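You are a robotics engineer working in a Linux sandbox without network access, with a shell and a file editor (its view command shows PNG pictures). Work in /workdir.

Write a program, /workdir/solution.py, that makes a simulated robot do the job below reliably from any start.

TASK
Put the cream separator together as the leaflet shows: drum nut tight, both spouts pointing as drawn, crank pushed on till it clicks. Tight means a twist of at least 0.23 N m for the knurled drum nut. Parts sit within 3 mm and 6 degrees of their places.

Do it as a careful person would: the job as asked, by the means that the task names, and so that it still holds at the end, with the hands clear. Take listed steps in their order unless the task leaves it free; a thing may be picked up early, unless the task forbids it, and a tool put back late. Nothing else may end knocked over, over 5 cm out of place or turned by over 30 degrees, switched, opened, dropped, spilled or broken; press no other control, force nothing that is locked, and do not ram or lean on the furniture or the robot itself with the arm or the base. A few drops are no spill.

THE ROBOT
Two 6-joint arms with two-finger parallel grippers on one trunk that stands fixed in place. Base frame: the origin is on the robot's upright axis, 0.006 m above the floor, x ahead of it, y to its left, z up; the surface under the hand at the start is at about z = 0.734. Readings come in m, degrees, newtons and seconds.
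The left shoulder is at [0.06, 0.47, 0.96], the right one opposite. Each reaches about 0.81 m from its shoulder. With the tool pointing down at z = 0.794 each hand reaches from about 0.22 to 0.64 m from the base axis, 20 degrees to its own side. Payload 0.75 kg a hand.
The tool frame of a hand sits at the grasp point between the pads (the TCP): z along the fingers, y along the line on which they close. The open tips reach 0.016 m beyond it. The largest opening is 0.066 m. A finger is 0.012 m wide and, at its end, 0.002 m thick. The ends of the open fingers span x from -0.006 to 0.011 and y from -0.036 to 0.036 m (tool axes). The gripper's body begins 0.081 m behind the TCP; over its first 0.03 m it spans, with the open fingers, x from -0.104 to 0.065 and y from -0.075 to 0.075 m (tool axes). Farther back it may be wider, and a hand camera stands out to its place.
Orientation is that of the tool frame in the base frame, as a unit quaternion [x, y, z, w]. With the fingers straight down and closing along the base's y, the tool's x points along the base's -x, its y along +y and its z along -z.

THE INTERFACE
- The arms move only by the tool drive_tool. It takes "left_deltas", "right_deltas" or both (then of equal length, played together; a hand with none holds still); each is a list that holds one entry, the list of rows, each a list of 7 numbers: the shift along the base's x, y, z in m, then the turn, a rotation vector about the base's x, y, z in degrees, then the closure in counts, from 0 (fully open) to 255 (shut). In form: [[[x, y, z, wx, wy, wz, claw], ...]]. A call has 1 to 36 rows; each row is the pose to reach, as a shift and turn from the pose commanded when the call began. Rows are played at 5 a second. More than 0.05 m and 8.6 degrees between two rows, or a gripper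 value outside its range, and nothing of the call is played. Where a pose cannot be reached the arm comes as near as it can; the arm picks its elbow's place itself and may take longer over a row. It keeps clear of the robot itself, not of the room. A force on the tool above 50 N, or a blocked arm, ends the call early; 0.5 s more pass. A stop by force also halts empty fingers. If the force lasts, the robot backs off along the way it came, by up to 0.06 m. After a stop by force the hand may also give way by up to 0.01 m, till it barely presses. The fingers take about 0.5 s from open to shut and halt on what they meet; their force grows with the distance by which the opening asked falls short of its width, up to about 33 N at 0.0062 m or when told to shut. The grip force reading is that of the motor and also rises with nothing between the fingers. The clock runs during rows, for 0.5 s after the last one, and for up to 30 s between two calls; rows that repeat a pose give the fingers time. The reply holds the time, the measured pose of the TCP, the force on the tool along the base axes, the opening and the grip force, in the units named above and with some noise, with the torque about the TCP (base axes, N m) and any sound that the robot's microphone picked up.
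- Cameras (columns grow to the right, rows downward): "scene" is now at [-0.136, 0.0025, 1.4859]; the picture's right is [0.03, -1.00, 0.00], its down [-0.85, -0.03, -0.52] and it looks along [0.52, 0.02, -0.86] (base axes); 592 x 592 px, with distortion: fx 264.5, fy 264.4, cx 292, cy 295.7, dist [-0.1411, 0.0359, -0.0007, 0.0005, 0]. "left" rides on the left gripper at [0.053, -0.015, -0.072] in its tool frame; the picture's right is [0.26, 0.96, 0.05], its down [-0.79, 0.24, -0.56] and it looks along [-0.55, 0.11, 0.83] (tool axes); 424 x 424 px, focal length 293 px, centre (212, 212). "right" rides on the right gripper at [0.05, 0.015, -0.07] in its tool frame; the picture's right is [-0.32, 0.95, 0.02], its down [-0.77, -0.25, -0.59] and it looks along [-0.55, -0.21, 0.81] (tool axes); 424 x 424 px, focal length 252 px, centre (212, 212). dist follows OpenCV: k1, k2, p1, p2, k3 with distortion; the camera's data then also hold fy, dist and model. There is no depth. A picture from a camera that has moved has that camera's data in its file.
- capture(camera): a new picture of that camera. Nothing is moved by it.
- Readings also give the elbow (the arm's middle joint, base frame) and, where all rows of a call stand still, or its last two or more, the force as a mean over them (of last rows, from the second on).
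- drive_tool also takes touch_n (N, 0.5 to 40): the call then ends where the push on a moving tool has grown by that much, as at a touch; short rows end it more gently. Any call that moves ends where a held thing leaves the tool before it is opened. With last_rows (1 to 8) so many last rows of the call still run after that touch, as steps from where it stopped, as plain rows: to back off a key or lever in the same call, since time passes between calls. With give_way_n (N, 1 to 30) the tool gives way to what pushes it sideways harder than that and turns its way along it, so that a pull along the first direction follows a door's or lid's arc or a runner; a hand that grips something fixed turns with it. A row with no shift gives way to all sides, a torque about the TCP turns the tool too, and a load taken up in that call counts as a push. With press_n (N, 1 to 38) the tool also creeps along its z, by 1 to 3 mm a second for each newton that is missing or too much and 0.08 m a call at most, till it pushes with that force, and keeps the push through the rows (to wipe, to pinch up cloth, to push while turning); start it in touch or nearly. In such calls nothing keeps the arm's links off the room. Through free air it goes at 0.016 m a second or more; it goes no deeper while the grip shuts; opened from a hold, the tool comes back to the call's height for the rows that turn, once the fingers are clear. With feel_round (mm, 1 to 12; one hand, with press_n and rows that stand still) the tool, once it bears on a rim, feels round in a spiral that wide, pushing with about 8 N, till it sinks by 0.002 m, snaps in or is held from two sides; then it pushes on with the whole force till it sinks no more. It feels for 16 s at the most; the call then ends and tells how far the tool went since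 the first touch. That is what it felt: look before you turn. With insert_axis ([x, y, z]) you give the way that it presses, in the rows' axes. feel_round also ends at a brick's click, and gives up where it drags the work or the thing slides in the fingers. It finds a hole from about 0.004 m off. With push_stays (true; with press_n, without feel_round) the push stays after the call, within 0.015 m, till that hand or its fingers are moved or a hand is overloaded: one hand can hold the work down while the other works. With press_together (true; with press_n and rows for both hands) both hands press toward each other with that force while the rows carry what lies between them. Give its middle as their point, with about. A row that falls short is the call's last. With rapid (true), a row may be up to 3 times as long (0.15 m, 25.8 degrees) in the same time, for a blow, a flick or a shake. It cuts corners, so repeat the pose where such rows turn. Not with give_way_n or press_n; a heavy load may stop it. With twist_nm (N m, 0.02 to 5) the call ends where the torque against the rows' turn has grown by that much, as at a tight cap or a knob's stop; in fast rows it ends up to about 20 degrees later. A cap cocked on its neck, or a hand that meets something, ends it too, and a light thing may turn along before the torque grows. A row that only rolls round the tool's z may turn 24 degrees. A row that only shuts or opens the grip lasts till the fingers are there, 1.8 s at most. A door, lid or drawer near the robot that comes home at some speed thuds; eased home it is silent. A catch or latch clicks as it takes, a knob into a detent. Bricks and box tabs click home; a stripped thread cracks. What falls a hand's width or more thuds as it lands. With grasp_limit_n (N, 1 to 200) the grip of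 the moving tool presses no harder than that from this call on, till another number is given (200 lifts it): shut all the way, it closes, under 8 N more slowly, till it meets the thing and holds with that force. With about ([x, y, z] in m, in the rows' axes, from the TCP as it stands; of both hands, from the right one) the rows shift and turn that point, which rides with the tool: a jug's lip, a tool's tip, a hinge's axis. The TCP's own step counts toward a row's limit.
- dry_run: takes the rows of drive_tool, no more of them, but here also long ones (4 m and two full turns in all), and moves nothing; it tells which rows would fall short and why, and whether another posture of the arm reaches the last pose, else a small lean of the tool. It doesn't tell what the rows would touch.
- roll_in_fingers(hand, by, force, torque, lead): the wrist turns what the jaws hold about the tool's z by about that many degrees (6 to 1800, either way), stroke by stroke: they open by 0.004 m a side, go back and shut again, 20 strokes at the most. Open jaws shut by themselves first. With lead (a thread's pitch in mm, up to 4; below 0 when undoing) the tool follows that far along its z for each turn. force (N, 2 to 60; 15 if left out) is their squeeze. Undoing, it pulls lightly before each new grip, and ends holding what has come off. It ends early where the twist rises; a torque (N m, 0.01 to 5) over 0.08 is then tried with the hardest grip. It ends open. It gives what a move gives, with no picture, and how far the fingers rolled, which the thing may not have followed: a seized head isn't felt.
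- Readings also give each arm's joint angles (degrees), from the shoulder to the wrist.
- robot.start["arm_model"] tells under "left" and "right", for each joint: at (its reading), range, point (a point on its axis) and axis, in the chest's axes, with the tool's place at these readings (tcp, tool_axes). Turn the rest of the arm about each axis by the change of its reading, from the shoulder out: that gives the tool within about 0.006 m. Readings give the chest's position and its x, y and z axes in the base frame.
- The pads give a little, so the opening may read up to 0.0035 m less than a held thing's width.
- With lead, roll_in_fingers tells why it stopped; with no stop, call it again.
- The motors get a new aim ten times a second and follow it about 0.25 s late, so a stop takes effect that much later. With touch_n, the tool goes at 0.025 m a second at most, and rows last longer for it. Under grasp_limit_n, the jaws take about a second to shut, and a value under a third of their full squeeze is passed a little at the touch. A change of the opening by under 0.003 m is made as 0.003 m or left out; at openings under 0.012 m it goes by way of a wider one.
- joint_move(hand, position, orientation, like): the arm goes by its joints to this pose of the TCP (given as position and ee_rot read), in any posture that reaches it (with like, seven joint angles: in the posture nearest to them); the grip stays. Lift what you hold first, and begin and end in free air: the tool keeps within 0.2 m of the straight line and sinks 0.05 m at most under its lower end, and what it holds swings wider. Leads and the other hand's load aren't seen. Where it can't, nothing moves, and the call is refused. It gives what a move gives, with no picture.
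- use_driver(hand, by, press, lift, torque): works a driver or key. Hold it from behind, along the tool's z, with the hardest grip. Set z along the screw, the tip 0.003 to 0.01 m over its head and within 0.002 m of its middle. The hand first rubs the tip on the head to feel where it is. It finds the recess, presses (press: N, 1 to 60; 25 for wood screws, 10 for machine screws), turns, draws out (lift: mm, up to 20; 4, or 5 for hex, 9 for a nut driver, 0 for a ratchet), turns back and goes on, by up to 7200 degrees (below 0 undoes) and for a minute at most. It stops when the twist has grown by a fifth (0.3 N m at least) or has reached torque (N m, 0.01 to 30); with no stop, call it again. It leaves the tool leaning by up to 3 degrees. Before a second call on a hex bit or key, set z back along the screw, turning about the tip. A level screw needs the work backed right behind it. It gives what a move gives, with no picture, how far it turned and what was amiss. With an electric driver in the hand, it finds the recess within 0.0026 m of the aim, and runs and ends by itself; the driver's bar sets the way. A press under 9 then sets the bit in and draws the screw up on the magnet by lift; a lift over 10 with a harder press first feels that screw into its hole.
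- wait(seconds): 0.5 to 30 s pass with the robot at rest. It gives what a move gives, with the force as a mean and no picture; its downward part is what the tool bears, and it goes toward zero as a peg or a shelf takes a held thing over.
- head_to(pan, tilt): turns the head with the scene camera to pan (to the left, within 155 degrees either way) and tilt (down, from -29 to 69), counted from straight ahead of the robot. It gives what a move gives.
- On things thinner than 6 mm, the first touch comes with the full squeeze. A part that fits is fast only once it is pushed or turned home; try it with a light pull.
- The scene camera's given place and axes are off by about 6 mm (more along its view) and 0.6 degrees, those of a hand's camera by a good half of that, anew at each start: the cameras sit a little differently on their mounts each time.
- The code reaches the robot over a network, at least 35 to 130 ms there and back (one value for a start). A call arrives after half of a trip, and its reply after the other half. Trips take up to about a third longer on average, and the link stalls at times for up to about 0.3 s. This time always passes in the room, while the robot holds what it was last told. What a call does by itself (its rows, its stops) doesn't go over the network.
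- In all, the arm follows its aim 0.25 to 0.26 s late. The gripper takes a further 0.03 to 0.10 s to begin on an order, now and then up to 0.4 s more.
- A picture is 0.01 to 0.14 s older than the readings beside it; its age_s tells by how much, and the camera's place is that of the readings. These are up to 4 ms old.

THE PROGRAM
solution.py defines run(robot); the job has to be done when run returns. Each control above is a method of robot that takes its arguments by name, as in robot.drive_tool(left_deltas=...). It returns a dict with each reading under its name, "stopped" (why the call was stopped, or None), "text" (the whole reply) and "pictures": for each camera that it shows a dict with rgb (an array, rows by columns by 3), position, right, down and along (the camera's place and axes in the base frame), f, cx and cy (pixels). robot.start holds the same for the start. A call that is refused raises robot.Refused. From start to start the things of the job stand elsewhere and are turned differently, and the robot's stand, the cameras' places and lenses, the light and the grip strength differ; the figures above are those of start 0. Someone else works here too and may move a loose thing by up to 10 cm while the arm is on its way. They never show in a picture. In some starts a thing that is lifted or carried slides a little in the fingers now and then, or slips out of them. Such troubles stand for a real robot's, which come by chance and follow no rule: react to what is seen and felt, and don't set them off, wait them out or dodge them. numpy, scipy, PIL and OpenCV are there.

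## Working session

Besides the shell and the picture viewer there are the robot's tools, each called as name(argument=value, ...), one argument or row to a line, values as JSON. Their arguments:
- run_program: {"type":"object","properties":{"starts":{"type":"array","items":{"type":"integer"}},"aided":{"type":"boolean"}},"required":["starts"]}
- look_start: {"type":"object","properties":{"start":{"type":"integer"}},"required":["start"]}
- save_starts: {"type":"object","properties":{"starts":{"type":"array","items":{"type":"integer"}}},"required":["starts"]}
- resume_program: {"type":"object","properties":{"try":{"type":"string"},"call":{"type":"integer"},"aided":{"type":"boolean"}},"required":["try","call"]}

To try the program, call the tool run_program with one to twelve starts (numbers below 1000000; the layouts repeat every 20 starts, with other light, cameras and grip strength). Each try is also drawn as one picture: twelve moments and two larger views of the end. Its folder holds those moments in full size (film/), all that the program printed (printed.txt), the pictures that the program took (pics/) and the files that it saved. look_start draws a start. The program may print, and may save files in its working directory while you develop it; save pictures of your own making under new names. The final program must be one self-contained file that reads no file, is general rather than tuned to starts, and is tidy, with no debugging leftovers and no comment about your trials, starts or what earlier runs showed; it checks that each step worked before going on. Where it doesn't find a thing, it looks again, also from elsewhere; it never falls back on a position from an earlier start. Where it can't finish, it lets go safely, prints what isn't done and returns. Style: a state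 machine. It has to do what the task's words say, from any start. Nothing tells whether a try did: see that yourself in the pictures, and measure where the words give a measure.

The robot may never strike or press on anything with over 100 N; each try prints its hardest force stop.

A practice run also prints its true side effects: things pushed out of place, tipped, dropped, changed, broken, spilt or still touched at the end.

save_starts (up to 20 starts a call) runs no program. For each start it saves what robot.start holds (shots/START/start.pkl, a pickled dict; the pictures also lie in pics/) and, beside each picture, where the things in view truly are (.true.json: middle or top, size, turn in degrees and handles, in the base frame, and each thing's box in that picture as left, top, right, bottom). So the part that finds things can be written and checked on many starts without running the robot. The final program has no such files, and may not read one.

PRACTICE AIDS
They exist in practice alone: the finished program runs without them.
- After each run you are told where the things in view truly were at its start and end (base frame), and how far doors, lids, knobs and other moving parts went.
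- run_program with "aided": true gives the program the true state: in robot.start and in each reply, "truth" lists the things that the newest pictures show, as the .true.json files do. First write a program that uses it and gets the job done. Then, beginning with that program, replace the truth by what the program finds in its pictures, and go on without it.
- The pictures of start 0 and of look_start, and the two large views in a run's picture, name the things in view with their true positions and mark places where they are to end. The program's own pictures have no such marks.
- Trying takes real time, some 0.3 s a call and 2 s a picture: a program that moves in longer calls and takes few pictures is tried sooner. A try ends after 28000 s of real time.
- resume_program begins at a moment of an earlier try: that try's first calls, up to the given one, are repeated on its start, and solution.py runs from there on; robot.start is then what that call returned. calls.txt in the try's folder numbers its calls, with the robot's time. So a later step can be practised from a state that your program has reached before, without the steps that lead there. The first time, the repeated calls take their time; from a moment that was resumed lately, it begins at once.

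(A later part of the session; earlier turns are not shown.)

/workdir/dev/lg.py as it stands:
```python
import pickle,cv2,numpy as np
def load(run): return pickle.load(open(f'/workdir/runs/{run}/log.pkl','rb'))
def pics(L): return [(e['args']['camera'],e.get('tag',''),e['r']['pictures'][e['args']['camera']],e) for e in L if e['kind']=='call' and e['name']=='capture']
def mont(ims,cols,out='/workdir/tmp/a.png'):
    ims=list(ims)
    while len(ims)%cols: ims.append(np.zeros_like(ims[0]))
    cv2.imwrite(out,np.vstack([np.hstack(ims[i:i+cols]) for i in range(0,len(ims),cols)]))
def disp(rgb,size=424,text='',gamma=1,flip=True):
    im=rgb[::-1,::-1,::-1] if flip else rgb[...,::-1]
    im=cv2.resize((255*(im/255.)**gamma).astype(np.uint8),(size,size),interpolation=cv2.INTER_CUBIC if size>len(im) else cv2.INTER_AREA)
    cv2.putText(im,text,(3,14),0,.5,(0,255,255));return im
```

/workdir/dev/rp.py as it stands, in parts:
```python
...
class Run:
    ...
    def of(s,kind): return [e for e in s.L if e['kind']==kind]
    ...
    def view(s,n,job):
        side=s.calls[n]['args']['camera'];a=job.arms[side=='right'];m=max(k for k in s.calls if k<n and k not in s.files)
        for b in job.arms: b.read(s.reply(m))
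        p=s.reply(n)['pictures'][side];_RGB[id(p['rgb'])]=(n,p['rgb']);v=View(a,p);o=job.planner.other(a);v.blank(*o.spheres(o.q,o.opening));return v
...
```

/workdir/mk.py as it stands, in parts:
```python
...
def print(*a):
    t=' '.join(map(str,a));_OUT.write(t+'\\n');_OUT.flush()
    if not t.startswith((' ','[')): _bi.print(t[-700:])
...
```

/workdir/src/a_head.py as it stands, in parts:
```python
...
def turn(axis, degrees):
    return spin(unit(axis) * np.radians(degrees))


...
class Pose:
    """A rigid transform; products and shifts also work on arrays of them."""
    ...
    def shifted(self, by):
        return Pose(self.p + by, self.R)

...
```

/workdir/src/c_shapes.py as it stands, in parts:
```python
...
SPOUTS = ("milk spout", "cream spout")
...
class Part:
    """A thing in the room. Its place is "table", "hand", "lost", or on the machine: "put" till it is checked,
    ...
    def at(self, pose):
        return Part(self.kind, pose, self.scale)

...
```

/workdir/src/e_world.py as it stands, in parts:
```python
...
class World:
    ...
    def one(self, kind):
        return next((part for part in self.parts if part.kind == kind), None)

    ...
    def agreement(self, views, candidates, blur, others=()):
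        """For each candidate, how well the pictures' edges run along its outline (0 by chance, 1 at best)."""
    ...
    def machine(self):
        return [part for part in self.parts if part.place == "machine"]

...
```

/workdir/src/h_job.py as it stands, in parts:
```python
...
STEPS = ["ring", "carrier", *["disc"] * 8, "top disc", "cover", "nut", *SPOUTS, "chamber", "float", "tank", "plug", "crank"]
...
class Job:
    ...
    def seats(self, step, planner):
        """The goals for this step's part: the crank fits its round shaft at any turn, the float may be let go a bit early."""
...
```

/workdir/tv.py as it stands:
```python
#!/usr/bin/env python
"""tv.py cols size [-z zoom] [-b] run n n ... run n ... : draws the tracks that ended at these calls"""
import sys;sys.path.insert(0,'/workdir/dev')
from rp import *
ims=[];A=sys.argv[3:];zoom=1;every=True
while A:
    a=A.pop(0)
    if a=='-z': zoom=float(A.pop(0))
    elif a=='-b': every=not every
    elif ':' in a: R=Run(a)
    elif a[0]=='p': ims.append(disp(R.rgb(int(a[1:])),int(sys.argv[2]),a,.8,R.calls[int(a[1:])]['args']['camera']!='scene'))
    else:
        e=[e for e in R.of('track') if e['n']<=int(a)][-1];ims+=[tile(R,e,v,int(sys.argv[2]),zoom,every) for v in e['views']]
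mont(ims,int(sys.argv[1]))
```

```bash
cd /workdir && sed -n 1,140p src/d_view.py; sed -n 108,165p src/c_shapes.py;  sed -n 180,224p src/c_shapes.py
```

```text
# ---------------------------------------------------------------- pictures

class View:
    """A picture of a hand camera, with the means to match outlines against it."""

    def __init__(self, arm, picture):
        self.arm, self.opening = arm, arm.opening
        self.rgb, self.focal = picture["rgb"], picture["f"]
        self.centre = np.array([picture["cx"], picture["cy"]]) - 0.5
        self.size = np.array(self.rgb.shape[1::-1])
        self.q = arm.inverse(camera_pose(picture) @ arm.mount.inv())
        self.nudge, self.anchor, self.doubt = np.zeros(6), np.zeros(6), ROUGH_CAMERA
        self.locate()
        self.tones = cv2.GaussianBlur(np.sqrt(self.rgb.astype(np.float32) / 255 + 0.02), (0, 0), 0.6)
        self.free = self.beside_fingers()

    def beside_fingers(self):
        """A mask of the pixels that this hand's fingers do not cover."""
        mask = np.zeros(self.rgb.shape[:2], np.uint8)
        mask[3:-3, 3:-3] = 1
        corners = np.array([[(x, y, z + 1) for x in (x0 - 1, x1 + 1) for y in (y0 - 1.2, y1 + 1.2)]
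                            for z, x0, x1, y0, y1 in FINGER]) * MM + Y * self.opening / 2
        for side in (1, -1):
            c = self.arm.eye().local(corners * [1, side, 1])
            pixels = np.round(c[..., :2] / np.maximum(c[..., 2:], 3 * MM) * self.focal + self.centre).astype(np.int32)
            for pair in zip(pixels, pixels[1:]):
                cv2.fillConvexPoly(mask, cv2.convexHull(np.vstack(pair)), 0)
        return mask > 0

    def blank(self, centres, radii):
        """Takes what these spheres cover out of the mask."""
        mask = self.free.astype(np.uint8)
        for pixel, depth, radius in zip(self.project(centres), self.pose.local(centres)[:, 2], radii):
            if depth > radius:
                cv2.circle(mask, np.round(pixel).astype(int).tolist(), int((radius + 2 * MM) * self.focal / depth) + 1, 0, -1)
        self.free = mask > 0

    def locate(self):
        pose = self.arm.tool(self.q) @ self.arm.eye()
        self.pose = pose.turned(spin(self.nudge[3:])).shifted(self.nudge[:3])

    def frozen(self):
        """A copy whose camera stays where it is during fits."""
        view = copy(self)
        view.anchor, view.doubt = self.nudge, doubt(0, 0)
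        return view

    def project(self, points):
        c = self.pose.local(points)
        return c[..., :2] / np.maximum(c[..., 2:], 1e-4) * self.focal + self.centre

    def shows(self, pixels):
        """Whether these pixels lie in the picture and beside the fingers."""
        at = np.clip(np.round(pixels), 0, self.size - 1).astype(int)
        return self.free[at[..., 1], at[..., 0]]

    def outline(self, parts, others=(), spacing=4.0):
        """Visible outline samples of the parts: points, pixels, normals in the picture, and which part."""
        eye = self.pose.p
        pieces = [(np.zeros((0, 3)), np.zeros((0, 3)), np.zeros(0, int))]
        for k, part in enumerate(parts):
            c = self.pose.local(part.pose(part.solids[0].centre))
            if (abs(c[:2]) < c[2] * self.size / 2 / self.focal + 0.2).all():
                points, tangents = part.outline(eye, max(np.linalg.norm(c), 0.08) * spacing / self.focal)
                pieces.append((points, tangents, np.full(len(points), k)))
        points, tangents, owner = (np.concatenate(column) for column in zip(*pieces))
        keep = np.flatnonzero(self.shows(self.project(points)))
        for part in {*parts, *others}:
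            keep = keep[~part.hides(points[keep], eye)]
        pixels = self.project(points[keep])
        along = unit(self.project(points[keep] + 1e-4 * tangents[keep]) - pixels)
        return points[keep], pixels, along[:, ::-1] * [1, -1], owner[keep]

    def edges(self, pixels, normals, reach):
        """The way along each normal to the best edge within reach pixels, and that edge's weight."""
        steps = np.arange(-2 * reach - 2, 2 * reach + 3) / 2
        lines = pixels[:, None] + steps[:, None] * normals[:, None]
        aside = (normals[:, ::-1] * [1.5, -1.5])[:, None]
        tones = sum(sample(self.tones, lines + k * aside, cv2.INTER_CUBIC) for k in (-1, 0, 1)) / 3
        slope, steps = np.linalg.norm(tones[:, 2:] - tones[:, :-2], axis=2), steps[2:-2]
        a, b, c = slope[:, :-2], slope[:, 1:-1], slope[:, 2:]
        merit = np.where((b >= a) & (b > c) & self.shows(lines[:, 2:-2]), b / (b + 0.03), 0)
        merit = merit * np.exp(-0.5 * (steps / (0.6 * reach)) ** 2)
        best = np.arange(len(pixels)), merit.argmax(1)
        a, b, c = a[best], b[best], c[best]
        offset = steps[best[1]] + np.clip(0.25 * (a - c) / np.minimum(a - 2 * b + c, -1e-9), -0.5, 0.5)
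        return offset, np.where(merit[best] > 0, np.clip((b - 0.008) / 0.03, 0, 1), 0)

    @cached_property
    def field(self):
        """The direction of the edges at each pixel, as a vector of twice its angle."""
        tones = cv2.GaussianBlur(self.tones, (0, 0), 0.6)
        gx, gy = cv2.Sobel(tones, cv2.CV_32F, 1, 0) / 8, cv2.Sobel(tones, cv2.CV_32F, 0, 1) / 8
        field = np.dstack([(gx * gx - gy * gy).sum(2), 2 * (gx * gy).sum(2)])
        return field * (self.free / (np.linalg.norm(field, axis=2) + 0.012 ** 2))[..., None]

    @lru_cache(16)
    def grain(self, blur):
        return cv2.GaussianBlur(self.field, (0, 0), blur)

    def votes(self, part, places, others):
        """For a round part shifted to each of the places: its outline's agreement, and the share of it in sight."""
        middle = places + part.pose(part.solids[0].centre * part.scale)
        sight = self.pose.p - middle
        seen = np.flatnonzero((np.linalg.norm(sight, axis=1) < 0.6)
                              & (abs(self.project(middle) - self.centre) < self.size / 2).all(1))
        for other in others:
            seen = seen[~other.hides(middle[seen], self.pose.p)]
        dips = np.round(np.degrees(np.arcsin(unit(sight[seen])[:, 2])) / 10) * 10
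        field = np.dstack([self.grain(2.0) * self.free[..., None], self.free]).astype(np.float32)
        result = np.zeros((len(places), 2))
        for dip in np.unique(dips):
            group = seen[dips == dip]
            eye = part.pose.p + 0.45 * turn(Y, -dip) @ X
            points, tangents = part.outline(eye, 4 * MM)
            keep = np.flatnonzero(~part.hides(points, eye))
            keep = keep[np.linspace(0, len(keep) - 1, 40).astype(int)]
            toward = unit(sight[group] * [1, 1, 0])
            basis = self.pose.R.T @ np.stack([toward, np.cross(Z, toward), np.tile(Z, (len(group), 1))], axis=2)
            basis = basis.transpose(1, 0, 2).astype(np.float32)
            c = basis @ (points[keep] - part.pose.p).T.astype(np.float32)
            c += self.pose.local(places[group] + part.pose.p).T[..., None].astype(np.float32)
            t = basis @ tangents[keep].T.astype(np.float32)
            u, v = c[:2] / np.maximum(c[2], 0.01)
            du, dv = t[0] - u * t[2], t[1] - v * t[2]
            found = sample(field, np.dstack([u * self.focal + float(self.centre[0]), v * self.focal + float(self.centre[1])]))
            along = (found[..., 0] * (dv * dv - du * du) - found[..., 1] * 2 * du * dv) / (du * du + dv * dv + 1e-9)
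            result[group] = np.c_[along.mean(1), found[..., 2].mean(1)]
        return result

    def pull(self, points, normals):
        """How far each sample moves along its normal, in pixels, per metre that its point moves."""
        c = self.pose.local(points)
        return np.c_[normals, -(normals * c[:, :2]).sum(1) / c[:, 2]] * (self.focal / c[:, 2:]) @ self.pose.R.T


def sample(image, pixels, method=cv2.INTER_LINEAR):
    """The image's values at a two-dimensional array of pixel positions."""
    """For so many samples on each of several pieces: the piece of each sample and its place (0..1) on it."""
    counts = np.asarray(counts).astype(int)
    piece = np.repeat(np.arange(len(counts)), counts)
    return piece, (np.arange(len(piece)) - (np.cumsum(counts) - counts)[piece] + 0.5) / counts[piece]


def rod(radius, length, origin, axis, smooth=(1,)):
    return Lathe([(0, 0), (radius, 0), (radius, length), (0, length)], smooth, origin, axis)


def spout(height, floor, hole, outlet):
    wall = [(53, 0), (56, 0), (56, 7), (62, 7), (62, height), (57.3, height), (57.3, floor), (hole, floor + 2.6),
            (hole, floor), (53, floor - 2)]
    return [Lathe(wall, (0, 2, 8, 9)), rod(8.5, 64, (61.5, 0, outlet), (1, 0, -0.1), (1, 2)),
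            rod(8.4, 25, (124.7, 0, outlet - 5.5), (1, 0, -1))]


# The maker's sizes. A given machine is a few percent larger or smaller throughout: that scale is measured.
SHAPES = {
    "body": [Lathe([(0, 11), (57.9, 11), (50.6, 31.3), (43.2, 63.8), (61, 109), (61, 125.2), (56.9, 125.2),
                    (56.9, 117.6), (40.3, 117.6), (40.3, 133.4), (31, 133.4), (31, 137.2), (29.9, 138.4),
                    (7, 138.4), (7, 225.3), (6, 226.3), (0, 226.3)], (2, 3, 4, 11, 14)),
             Box((-64, -74, 0), (64, 74, 10)),
             Lathe([(0, 50), (21.2, 50), (21.2, 63.7), (11.9, 70), (5.2, 70), (5.2, 88), (0, 88)], (1, 2, 3),
                   (0, 0, 94.3), -Y)]
            + [rod(5.1, 4, (x, y, 11), Z) for x in (-52.2, 52.2) for y in (-62.1, 62.1)],
    "ring": [Lathe([(31.7, 0), (39, 0), (39, 4), (31.7, 4)])],
    "carrier": [Lathe([(7.3, 0), (29, 0), (16, 18.5), (10.6, 18.5), (10.6, 63), (9.5, 67), (7.3, 67)], (4,))],
    "disc": [Lathe([(15, 16), (28, 0), (29, 0), (29, 2.9), (16.1, 18.7), (11.1, 18.7), (11.1, 16)], (0, 1, 3, 6))],
    "top disc": [Lathe([(15, 16), (28, 0), (29, 0), (29, 3), (16, 18.8), (14.8, 18.8), (14.8, 29.8), (11.2, 29.8),
                        (11.2, 16)], (0, 1, 3, 8))],
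    "cover": [Lathe([(32, 0), (38, 0), (38, 40), (18.6, 68.4), (18.6, 78), (7.2, 78), (7.2, 72), (16, 66), (32, 40)],
                    (0, 2, 3, 6, 7, 8))],
    "nut": [Lathe([(7.2, 0), (15.3, 0), (15.3, 12.9), (7.2, 12.9)])],
    "milk spout": spout(70, 49.1, 40.8, 54.9),
    "cream spout": spout(56, 24.9, 30, 31.3),
    "chamber": [Lathe([(4.9, 0), (56, 0), (56, 7), (62, 7), (62, 42), (58.2, 42), (58.2, 9.1), (53.9, 9.1), (53.9, 3.5),
                       (29.6, 3.5), (29.6, 10.5), (26.9, 10.5), (26.9, 3), (4.9, 3)], (0, 2))],
    "float": [Lathe([(0, 0), (24, 0), (24, 20.5), (20, 25), (0, 25)])],
    "tank": [Lathe([(7.2, 0), (56, 0), (56, 7), (61.7, 7), (93.9, 44.2), (100, 93), (98.1, 93), (91, 45), (58.1, 9.1),
                    (12, 9.1), (12, 34.7), (7.3, 34.7)], (0, 2, 3, 4, 7))],
    "plug": [Lathe([(0, 0), (5.5, 0), (5.5, 88.2), (12.1, 88.2), (12.1, 105.2), (9, 108.3), (0, 108.3)])],
    "crank": [Lathe([(0, 20), (6, 20), (6, 0), (11.8, 0), (11.8, 22.9), (0, 22.9)], (1,), axis=-Y),
              Box((10, -21.6, -6.3), (84.7, -14.6, 6.3)),
              Lathe([(0, 22), (8.8, 22), (11.8, 30.4), (11.8, 75.1), (7.9, 82.1), (0, 82.1)], (2, 3), (78.5, 0, 0), -Y)],
    "peg": [rod(8.9, 34.5, (0, 0, 11.2), Z)],
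    "board": [Box((-81.7, -170, 0), (81.7, 170, 11.2))],
    "cross": [Box((-44, -11, 0), (44, 11, 11)), Box((-11, -44, 0), (11, 44, 10.9))],
    "stand": [Lathe([(0, 0), (26.1, 0), (26.1, 5.9), (16, 5.9), (16, 36), (6.6, 36), (6.6, 6), (0, 6)])],
    "leaflet": [Box((0, -199, 3), (2, 199, 292))],
    "table": [Box((-275, -650, -30), (455, 650, 0))],
    "walls": [Box((-900, 675, -750), (520, 875, 1500)), Box((480, -1200, -750), (680, 875, 1500)),
              Box((50, -1200, -750), (520, -675, 1500))],
    "robot": [Box((-400, -700, 0), (175, 700, 833)), rod(60, 800, (-120, 0, 833), Z)]
             + [rod(75, 150, (60, y, 833), Z) for y in (-470, 470)],
}
REACH = {kind: max(np.linalg.norm(solid.centre) + solid.radius for solid in solids) for kind, solids in SHAPES.items()}
RESTS_AT = {"ring": 11, "disc": 24.3, "plug": 6, "crank": 11.8}  # mm over the table, as laid out
    def __init__(self, kind, pose, scale):
        self.kind, self.pose, self.scale = kind, pose, scale
        self.solids = SHAPES[kind]
        self.place = "table"

    def at(self, pose):
        return Part(self.kind, pose, self.scale)

    def point(self, mm):
        return self.pose(np.asarray(mm) * MM * self.scale)

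    @property
    def middle(self):
        return self.pose(self.solids[0].centre * self.scale)

    def local(self, points):
        return self.pose.local(points) / self.scale

    def outline(self, eye, step):
        points, tangents = zip(*(solid.outline(self.local(eye), step) for solid in self.solids))
        return self.pose(np.vstack(points) * self.scale), np.vstack(tangents) @ self.pose.R.T

    def surface(self, step=0.012):
        return self.pose(np.vstack([solid.surface(step) for solid in self.solids]) * self.scale)

    def hides(self, points, eye):
        p, e = self.local(points), self.local(eye)
        rays = unit(p - e)
        hidden = np.zeros(len(p), bool)
        for solid in self.solids:
            d = solid.centre - e
            near = ~hidden & (d @ d - (rays @ d) ** 2 < solid.radius ** 2)
            if near.any():
                hidden[near] = solid.hides(p[near], e)
        return hidden

    def distance(self, points, beyond=0.08):
        """From each point to the surface; far ones are only told as being beyond."""
        p = self.local(points)
        gap = np.full(len(p), beyond)
        for solid in self.solids:
            near = np.linalg.norm(p - solid.centre, axis=1) < solid.radius + beyond
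            if near.any():
                gap[near] = np.minimum(gap[near], solid.distance(p[near]) * self.scale)
        return gap
```

```bash
cd /workdir && cat > dev/t39.py <<'E'
"""spouts' yaw in all later pictures"""
from rp import *
for name in sys.argv[1:]:
    R=Run(name);print(name)
    for e in R.of('track'):
        job=R.job(e['n']-1)
        if job.done<13 or len(e['views'])<2: continue
        w=job.world;out=[]
        vs=[]
        for vd in e['views']:
            v=R.view(vd['n'],job);v.pose=Pose(vd['p'],vd['R']);vs.append(v)
        held=Part(e['part'][0],Pose(*e['part'][1:]),e['scale'])
        for kind in SPOUTS:
            p=w.one(kind)
            if p.place!='machine': continue
            seat=job.seats(STEPS.index(kind),job.planner)[0].pose
            yaws=np.arange(-25,25,.5);pipes=[p.at(seat@Pose(R=turn(Z,y))) for y in yaws]
            for q in pipes:q.solids=q.solids[1:]
            a=w.agreement(vs,pipes,.8,[o for o in w.machine() if o is not p]+[held,Part('chamber',p.pose.shifted(Z*.015),w.scale)])
            out.append('%s %5.1f (%2d)'%(kind[:4],yaws[a.argmax()],a.max()*100))
        st=[s for s in R.of('state') if s['n']<e['n']][-1]['state']
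        print(' ',e['n'],st,e['part'][0],*out)
E
python dev/t39.py 037:203
```

```text
037:203
  730 align milk spout
  736 lower milk spout
  751 verify milk spout
  767 align cream spout milk  -0.5 (35)
  773 lower cream spout milk  -0.5 (25)
  786 verify cream spout milk   0.0 (57)
  788 verify cream spout milk   0.0 (62)
  802 align chamber milk   0.5 (27) crea   2.5 (52)
  815 verify chamber milk   0.5 (28) crea   3.0 (50)
  829 align float milk   0.0 (26) crea   2.5 (61)
  835 lower float milk   0.0 (26) crea   2.5 (62)
  845 verify float milk   0.0 (26) crea   2.5 (61)
  860 align tank milk   0.0 (68) crea   2.5 (53)
  877 verify tank milk   5.5 (64) crea  -8.0 (67)
  879 verify tank milk   5.5 (69) crea  -8.0 (70)
  881 verify tank milk   5.5 (69) crea  -7.0 (59)
  894 align tank milk   6.0 (46) crea  -7.0 (54)
  908 verify tank milk   6.0 (46) crea  -6.0 (61)
  923 align plug milk -22.0 (16) crea -13.5 ( 7)
  944 verify plug milk -22.0 (16) crea  -2.0 ( 9)
  958 align crank milk   5.0 (22) crea  -7.0 (58)
  980 verify crank milk   5.5 (21) crea  -7.0 (61)
```

```bash
cd /workdir && ./tv.py 2 640 037:203 860 877
```

```text
(no output)
```

View /workdir/tmp/a.png

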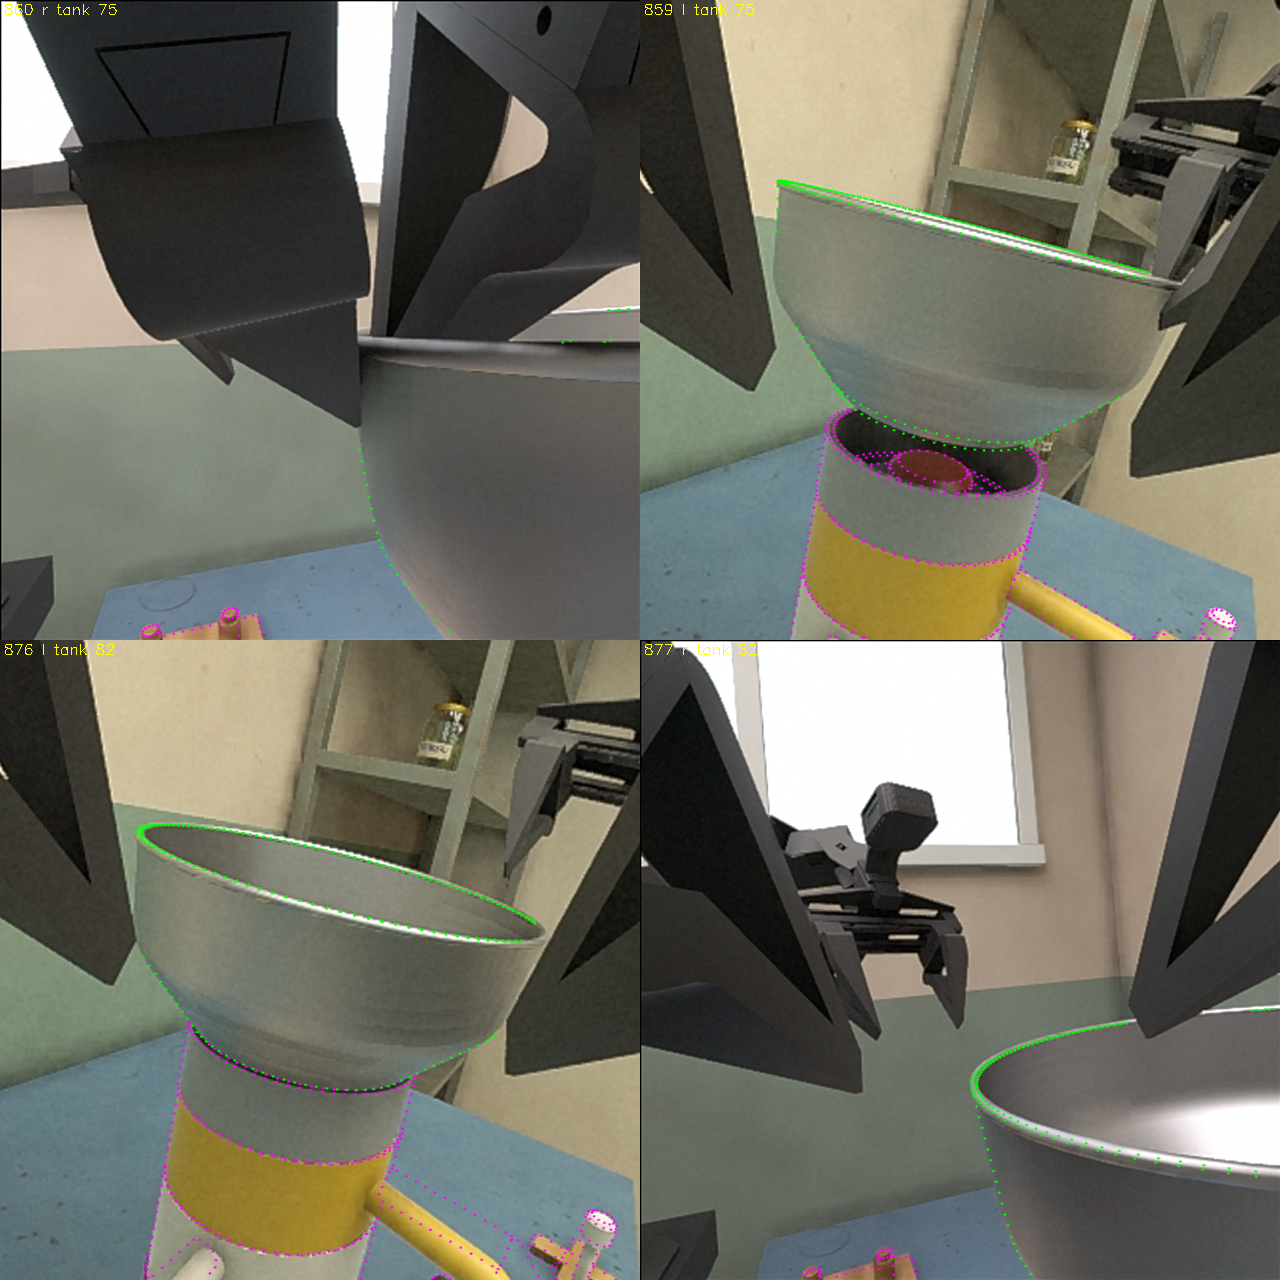

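```bash
cd /workdir && cat src/f_plan.py
```

```text
# ---------------------------------------------------------------- planning

# How a part is held, in mm of its own frame: the radius of the wall that is pinched (0: held across), the width
# between the pads, the heights between which they bear, the height of the lowest fingertip, the wall's flare,
# and how far the tips may reach beyond the part's axis.
Grip = namedtuple("Grip", "wall width band tips flare beyond", defaults=(0, 99))
GRIPS = {
    "ring": Grip(35.3, 7.3, (0, 4), -2.5),
    "carrier": Grip(0, 21.2, (19, 63), 40),
    "disc": Grip(0, 58, (0, 3), -8.5),
    "top disc": Grip(0, 29.6, (19, 30), 19.3),
    "cover": Grip(0, 41, (68, 78), 68.8),
    "nut": Grip(0, 30.6, (0, 13), 2.5),
    "milk spout": Grip(59.6, 4.7, (50, 70), 57.5),
    "cream spout": Grip(59.6, 4.7, (26, 56), 39),
    "chamber": Grip(60.1, 3.8, (10, 42), 25),
    "float": Grip(0, 48, (0, 20.5), 10.5),
    "tank": Grip(97.6, 2.4, (46, 93), 70, 8),
    "plug": Grip(0, 24.2, (88, 105), 86, beyond=9.5),
    "crank": Grip(0, 7, (-6.3, 6.3), -7),
}
LEANS = (0, 15, 25, 35, 42, 49, 55, 61, 68, -30, -45, -60)
# Lean, roll and sideways shift in mm: holds for a part that cannot be got at squarely.
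MAKESHIFTS = [(lean, -11 * side, 3 * side) for lean in range(33, 62, 3) for side in (1, -1)]
MAKESHIFT = 4  # what such a hold costs; it is not steady enough for a close fit
PAD = np.array(list(product(np.linspace(-6, 11.5, 15), [0], np.arange(-14, 16.1, 0.5)))) * MM
PADS = np.array([3, 0, 7]) * MM  # where the pads bear, in the tool's frame
NOTCH = 5  # degrees between neighbouring holds
APPROACH, LIFT, MARGIN = 0.055, 0.045, 0.02
STRIDES = Pose(*zip(*product(unit(list(product((0, -1, 1), (0, -1, 1), (1, 0.1)))) * 0.015, [turn(Z, yaw) for yaw in (0, -6, 6)])))
# hold: the tool in the part's frame; side: the direction from which the hand comes to the part.
Plan = namedtuple("Plan", "cost arm hold goal side", defaults=(None,) * 4)
# A place for a part, the way out of it, how far out the part hovers and its close fit begins, and the height below
# which the fingertips must not go.
Goal = namedtuple("Goal", "pose out rise entry floor")


@lru_cache(None)
def holds(kind, scale):
    """The ways to hold a part: for each its cost, the tool's poses all round it in its frame, and whether they are alike."""
    grip, size, ways = GRIPS[kind], MM * scale, []
    stances = [(lean, 0, 0) for lean in LEANS] + MAKESHIFTS * (not grip.wall and kind not in ("disc", "crank"))
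    for (lean, roll, aside), side, tips in product(stances, (1, -1) if grip.wall else (1,), {grip.tips, max(grip.tips, 0.1)}):
        tool = Pose(R=turn(Y, 180 - lean))
        tool = tool.shifted(Z * (tips * size - tool(PAD)[:, 2].min()))
        points = tool(PAD)
        bearing = points[(points[:, 2] > grip.band[0] * size) & (points[:, 2] < grip.band[1] * size)].mean(0)
        bearing[0] += np.sign(lean) * max(0, (np.sign(lean) * (points - bearing)[:, 0]).max() - grip.beyond * size)
        tool = tool.turned(turn(X, -side * grip.flare) @ turn(tool.axis, roll), bearing)
        tool = tool.shifted([-bearing[0], side * grip.wall * size + aside * MM, 0])
        cost = 0.15 * ((lean - 10) / 35) ** 2 + 0.3 * (tips - grip.tips) + MAKESHIFT * bool(roll)
        if kind == "crank":
            ways.append((cost, beside_hub(tool, size), False))
        else:
            ways.append((cost, all_round(Z) @ tool, kind not in SPOUTS))
    if kind in SPOUTS:
        pipe = SHAPES[kind][1].frame
        place = Pose(pipe(Z * 26 * MM) * scale, between(X, pipe.axis))
        for lean, flip in product((-20, 0, 20, 35, 50), (0, 180)):
            ways.append((3.0, place @ all_round(X) @ Pose(R=turn(Y, 180 + lean) @ turn(Z, flip)) @ Pose(-PADS), False))
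    return ways


def all_round(axis):
    return Pose(R=[turn(axis, degrees) for degrees in range(0, 360, NOTCH)])


def beside_hub(tool, size):
    """The tool on the crank's arm, from either face and either way round, as near the hub as the fingers allow."""
    tools = Pose(R=[turn(X, face) @ turn(Z, way) for face, way in product((0, 180), repeat=2)]) @ tool
    for k in range(4):
        x, _, z = tools[k](PAD * [1.15, 1, 1]).T
        tools.p[k] += [(np.sqrt(np.maximum((16 * size) ** 2 - z * z, 0)) - x).max(), -18.1 * size, 0]
    return tools


def girth(part, hold):
    """The part's width between the pads."""
    by_pipe = part.kind in SPOUTS and hold(PADS)[0] > 0.075 * part.scale
    return (17 if by_pipe else GRIPS[part.kind].width) * MM * part.scale


def gape(part, hold):
    """The opening with which the fingers come to a part and leave it."""
    return min(WIDEST, girth(part, hold) + (0.009 if part.kind == "ring" else 0.014))


def backed(tool, distance=APPROACH):
    return tool.shifted(-tool.axis * distance)


def resting(pose, floor=-np.inf):
    return Goal(pose, Z, LIFT, 0, floor)


class Berth:
    """What it costs one arm to hold a part in one way at some places: a row for each place, a column for each hold.
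    An entry begins as a lower bound and is refined when it matters."""

    def __init__(self, planner, part, ends, arm, way):
        self.planner, self.part, self.ends, self.arm = planner, part, ends, arm
        self.base_cost, self.hold, self.alike = way
        self.checks, self.choice = Counter(), {}

    @cached_property
    def tools(self):
        """For each place: the tool at the part, with the part drawn out, and backed off the part in three directions."""
        stations = []
        for pose, out, rise, _, floor in self.ends:
            tool = pose @ self.hold
            tips = tool.p[:, 2] + (tool.R[:, 2] @ PAD.T).min(1)
            low = tool.shifted(np.maximum(0, floor - tips)[:, None] * Z)
            up = Z - tool.R[..., 1] * tool.R[:, 2:, 1]
            stations.append([low, tool.shifted(out * rise)] + [low.shifted(unit(k * up - tool.axis) * APPROACH) for k in (0, 1, 20)])
        return stations

    @cached_property
    def postures(self):
        return np.array([[self.arm.joints(tool) for tool in tools] for tools in self.tools])

    @cached_property
    def costs(self):
        strains = self.arm.strain(self.postures)
        drops = np.array([tools[0].p[:, 2] - (end.pose @ self.hold).p[:, 2] for tools, end in zip(self.tools, self.ends)])
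        return np.maximum(strains[:, :2].max(1), strains[:, 2:].min(1)) + 0.05 * self.postures[:, 0, :, 5] ** 2 + 100 * drops + self.base_cost

    def side(self, end, k):
        return unit(self.tools[end][self.choice[end, k]].p[k] - self.tools[end][0].p[k])

    def refine(self, end, k):
        """Adds, at the first call, the cost of coming near things and, at the second, that of being shut in."""
        planner, arm, part, hold, q = self.planner, self.arm, self.part, self.hold[k], self.postures[end, :, k]
        things = planner.standing(part) + [part.at(self.ends[end].pose)]

        def crowding(postures):
            return planner.crowding(arm, postures, gape(part, hold), things)

        self.checks[end, k] += 1
        if self.checks[end, k] == 1:
            near, best = crowding(q[:2]), (np.inf, 2)
            for station, penalty in ((2, 0), (3, 0.3), (4, 0.7)):
                if penalty < best[0] and near + arm.strain(q[station]) < np.inf:
                    best = min(best, (penalty + crowding([q[station]]) + crowding([0.6 * q[0] + 0.4 * q[station]]) / 2, station))
            self.costs[end, k] += near + best[0]
            self.choice[end, k] = best[1]
        elif not (planner.climb(arm.imagined(WIDEST), q[self.choice[end, k]])
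                  and planner.climb(arm.imagined(girth(part, hold), part, hold.inv()), q[1])):
            self.costs[end, k] = np.inf

    def plans(self, goal):
        """Yields ever closer lower bounds of the cost of bringing the part from here to there, and at last the plan."""
        yield Plan(2 * self.base_cost)
        yield Plan(goal.costs.min() + self.base_cost)
        while True:
            total = goal.costs + (self.costs.min() if self.alike else self.costs.min(0))
            end, k = np.unravel_index(total.argmin(), total.shape)
            start, j = np.unravel_index(self.costs.argmin(), self.costs.shape) if self.alike else (self.costs[:, k].argmin(), k)
            yield Plan(total.min())
            berth, entry = min((goal, (end, k)), (self, (start, j)), key=lambda option: option[0].checks[option[1]])
            if berth.checks[entry] == 2:
                break
            berth.refine(*entry)
        place = goal.ends[end]._replace(pose=goal.ends[end].pose @ self.hold[k] @ self.hold[j].inv())
        yield Plan(total.min(), self.arm, self.hold[j], place, self.side(start, j))


def transfer(sources, goals, limit=np.inf):
    """The cheapest way for one hand to bring a part from its berths here to its berths there."""
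    for plan in merge(*(sources[way].plans(goals[way]) for way in goals), key=lambda plan: plan.cost):
        if plan.cost >= limit:
            return Plan(limit)
        if plan.arm:
            return plan


def effort(berths):
    """The cost of the best hold at these berths."""
    return transfer(berths, berths).cost / 2


class Planner:
    """Chooses hands, grips, viewpoints and ways that keep clear of everything."""

    def __init__(self, world):
        self.world = world

    def other(self, arm):
        return self.world.arms[arm is self.world.arms[0]]

    def gaps(self, centres, radii, parts):
        gap = centres[:, 2] - self.world.table
        beyond = radii + 3.2 * MARGIN
        near = (cdist([part.pose.p for part in parts], centres) - beyond).min(1) < [REACH[part.kind] for part in parts]
        for part in (*self.world.room, *compress(parts, near)):
            gap = np.minimum(gap, part.distance(centres, beyond))
        return gap - radii

    def standing(self, but=None):
        return [part for part in self.world.parts if part.place not in ("hand", "lost") and part is not but]

    def crowding(self, arm, postures, opening, parts):
        """What it costs to come near things in these postures; infinite where something would be touched."""
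        cost = 0.0
        for q in postures:
            centres, radii = arm.spheres(q, opening)
            gap = self.gaps(centres, radii, parts)
            if gap.min() < 0:
                return np.inf
            finger = np.arange(len(radii)) < 2 * len(FINGER_SPHERES)
            near = np.maximum(0, 1 - gap / np.where(finger, 0.006 + radii / 2, 0.024)) ** 2
            cost += near[finger].max() + 4 * near[~finger].max()
        return cost

    def berths(self, part, ends):
        return {(k, arm): Berth(self, part, ends, arm, way) for k, way in enumerate(holds(part.kind, part.scale))
                for arm in self.world.arms if way[0] < MAKESHIFT or not ends[0].entry}

    def stroke(self, nut):
        """The hand that can turn the nut farthest at one go, and its holds from the first to the last, clockwise."""
        best = (0, None, [])
        for arm, (cost, hold, _) in product(self.world.arms, holds(nut.kind, nut.scale)):
            hold = hold[::10 // NOTCH]
            q, back = arm.joints(nut.pose @ hold), arm.joints(backed(nut.pose @ hold))
            strains = np.maximum(arm.strain(q), arm.strain(back))
            easy = strains < min(strains.min() + 1, 2.5)
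            easy[easy] = [self.crowding(arm, [posture], gape(nut, hold[0]), self.standing(nut)) < 2 for posture in q[easy]]
            for first in np.flatnonzero(easy):
                run = [first]
                while len(run) < 19 and easy[run[-1] - 1] and abs(q[run[-1] - 1] - q[run[-1]]).max() < 0.5:
                    run.append(run[-1] - 1)
                merit = (len(run) - 1) / (1 + 3 * cost) - arm.strain(q[run]).mean()
                best = max(best, (merit, arm, [hold[k] for k in run]), key=lambda option: option[0])
        return best[1:]

    def spots(self, part):
        """Poses in which the part would stand free on the table, the handiest first."""
        world, shape = self.world, part.at(Pose()).surface(0.02)
        others, (low, high) = self.standing(part) + world.room, world.bench.solids[0].ends[:, :2]
        places = [world.bench.pose([*xy, 0])[:2] for xy in product(*(np.arange(a + 0.08, b - 0.08, 0.035) for a, b in zip(low, high)))]
        places.sort(key=lambda xy: np.linalg.norm((xy - world.one("body").pose.p[:2] * [0.6, 0.5]) * [0.7, 1]))
        model = part if part.kind == "crank" and part.place == "table" else world.models(part.kind, True)[-1]
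        for xy, yaw in product(places, range(0, 360, 30) if part.kind in (*UNROUND, "plug") else [0]):
            pose = Pose([*xy, model.pose.p[2]], turn(Z, yaw) @ model.pose.R)
            points = pose(shape)
            if all(other.distance(points + Z * up, 0.03).min() > 0.018 for up in (0, 0.06, 0.12, 0.2) for other in others):
                yield pose

    def relay(self, part, sources, later, goals, limit=np.inf):
        """The cheapest transfer to a spot on the table from which the later planner can take the part to a goal."""
        best, tried = Plan(limit), 0
        here, there = effort(sources), effort(goals)
        for spot in self.spots(part) if here + there < limit else ():
            second = transfer(later.berths(part, [resting(spot)]), goals, best.cost - here)
            if second.arm:
                first = transfer(sources, self.berths(part, [resting(spot, self.world.table + 0.2 * MM)]), best.cost - second.cost)
                best = first._replace(cost=first.cost + second.cost) if first.arm else best
            tried += best.cost < np.inf
            if tried > 20 * (best.cost - here - there):
                break
        return best

    def clearance(self, arm, q):
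        centres, radii = arm.spheres(q, arm.opening)
        if arm.load:
            points = arm.load.at(arm.tool(q) @ arm.hold).surface(0.02)
            centres, radii = np.vstack([centres, points]), np.r_[radii, np.full(len(points), 0.002)]
        gap = self.gaps(centres, radii, self.standing(arm.load)).min()
        return min(gap, self.apart(arm, centres, radii) - 0.02) if arm in self.world.arms else gap

    def apart(self, arm, centres, radii):
        """The distance of these spheres from the other arm and its load."""
        other = self.other(arm)
        theirs, sizes = other.spheres(other.q, other.opening)
        gap = (cdist(centres, theirs) - sizes).min(1)
        return ((np.minimum(gap, other.load.distance(centres, 0.2)) if other.load else gap) - radii).min()

    def escape(self, arm):
        """Where the hand goes to get clear of the work: straight back, or another way if that is barred."""
        tool = arm.tool()
        inward = unit((arm.shoulder - tool.p) * [1, 1, 0])
        options = []
        for rank, way in enumerate(unit([-tool.axis, Z - tool.axis, Z, 2 * Z + inward, inward - tool.axis, inward])):
            path = [arm.joints(tool.shifted(way * distance)) for distance in (0.006, 0.014, 0.028, APPROACH)]
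            brushes = sum(max(0, -self.clearance(arm, q)) for q in path)
            options.append((brushes + rank * MM + (not arm.reaches(path)), tool.shifted(way * APPROACH)))
        return min(options, key=lambda option: option[0])[1]

    def climb(self, arm, q, wanted=2 * MARGIN):
        """Postures by which the hand gains room step by step, from q out into the open; None if it is shut in."""
        path, room = [q], self.clearance(arm, q)
        while room < wanted:
            tool = arm.tool(path[-1])
            steps = arm.joints(Pose(tool.p + STRIDES.p, STRIDES.R @ tool.R))
            liking = 0.2 * STRIDES.p[:, 2] - MM * arm.strain(steps)
            enough, merit, gained, step = MARGIN + 3 * MM * max(0, len(path) - 6), -1, -1, q
            for k in np.argsort(-liking):
                if enough + liking[k] <= merit:
                    break
                gap = self.clearance(arm, steps[k])
                if min(gap, enough) + liking[k] > merit:
                    merit, gained, step = min(gap, enough) + liking[k], gap, steps[k]
            if gained < min(room - MM, 0.004) or len(path) > 24:
                return None
            path, room = path + [step], gained
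        return path

    def route(self, arm, goal, wanted=MARGIN):
        """Postures through which the arm gets to the goal without touching anything, or None."""
        def exits(q):
            tool = arm.tool(q)
            inward = unit((arm.shoulder - tool.p) * [1, 1, 0])
            shifts = [Z * up + inward * back for up, back in product((0.04, 0.12, 0.22, 0.32, 0), (0, 0.05, 0.2)) if up or back]
            shifts += [Z * up + np.cross(Z, inward) * aside for up, aside in product((0.02, 0.25), (-0.1, 0.1))] + [-0.1 * tool.axis]
            moved = [arm.joints(tool.shifted(shift)) for shift in shifts]
            return [p for p in moved if arm.strain(p) < np.inf and self.clearance(arm, p) > MARGIN]

        @lru_cache(None)
        def clear(i, j):
            steps = np.linspace(nodes[i], nodes[j], int(arm.way(nodes[i], nodes[j]) / 0.015) + 2)[1:-1]
            return all(self.clearance(arm, q) > MARGIN - 0.003 for q in [*steps[2::5], *steps])

        out, home = (self.climb(arm, q, wanted) or self.climb(arm, q, MARGIN) for q in (arm.q, goal))
        if not out or not home:
            return None
        nodes = [out[-1], home[-1], *exits(out[-1]), *exits(home[-1])]
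        lengths = np.array([[arm.way(a, b) + 0.03 for a in nodes] for b in nodes])
        while True:
            before, chain = dijkstra(lengths, indices=1, return_predecessors=True)[1], [0]
            while chain[-1] > 1 or len(chain) == 1:
                chain.append(before[chain[-1]])
            if chain[-1] < 0:
                return self.route(arm, goal, wanted + MARGIN) if wanted < 3 * MARGIN else None
            barred = next((leg for leg in zip(chain, chain[1:]) if not clear(*sorted(leg))), None)
            if not barred:
                return out[1:] + [nodes[k] for k in chain[1:-1]] + home[::-1]
            lengths[barred] = lengths[barred[::-1]] = 0

    def viewpoint(self, arm, points, distance, dip, avoid=()):
        """A posture from which the arm's camera sees most of the points, from elsewhere than the eyes to avoid."""
        target, other = points.mean(0), self.other(arm)
        theirs, sizes = other.spheres(other.q, other.opening)
        options = []
        for swing, steeper, farther in product(range(-60, 61, 20), (-12, 0, 12, 25), (1, 1.25, 1.6, 2.1)):
            tool = arm.gaze(target, heading(target - arm.shoulder) + swing, min(dip + steeper, 85), distance * farther)
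            eye, q = tool(arm.mount.p), arm.joints(tool)
            stale = sum(max(0, 1 - angle(eye - target, old - target) / 35) for old in avoid)
            options.append((arm.strain(q) + (swing / 120) ** 2 + (steeper / 40) ** 2 + 2 * (farther - 1) + 2 * stale, q, eye))
        best = (np.inf, None)
        for cost, q, eye in sorted(options, key=lambda option: option[0]):
            if cost >= best[0]:
                break
            centres, radii = arm.spheres(q, WIDEST)
            if self.clearance(arm, q) > 0.025 and self.apart(arm, centres, radii) > 0.08:
                rays, to = unit(points - eye), theirs - eye
                hidden = ((to ** 2).sum(1) - (rays @ to.T) ** 2 < sizes ** 2).any(1)
                for part in self.standing():
                    hidden |= part.hides(points, eye)
                best = min(best, (cost + 4 * hidden.mean(), q), key=lambda option: option[0])
        return best[1]
```

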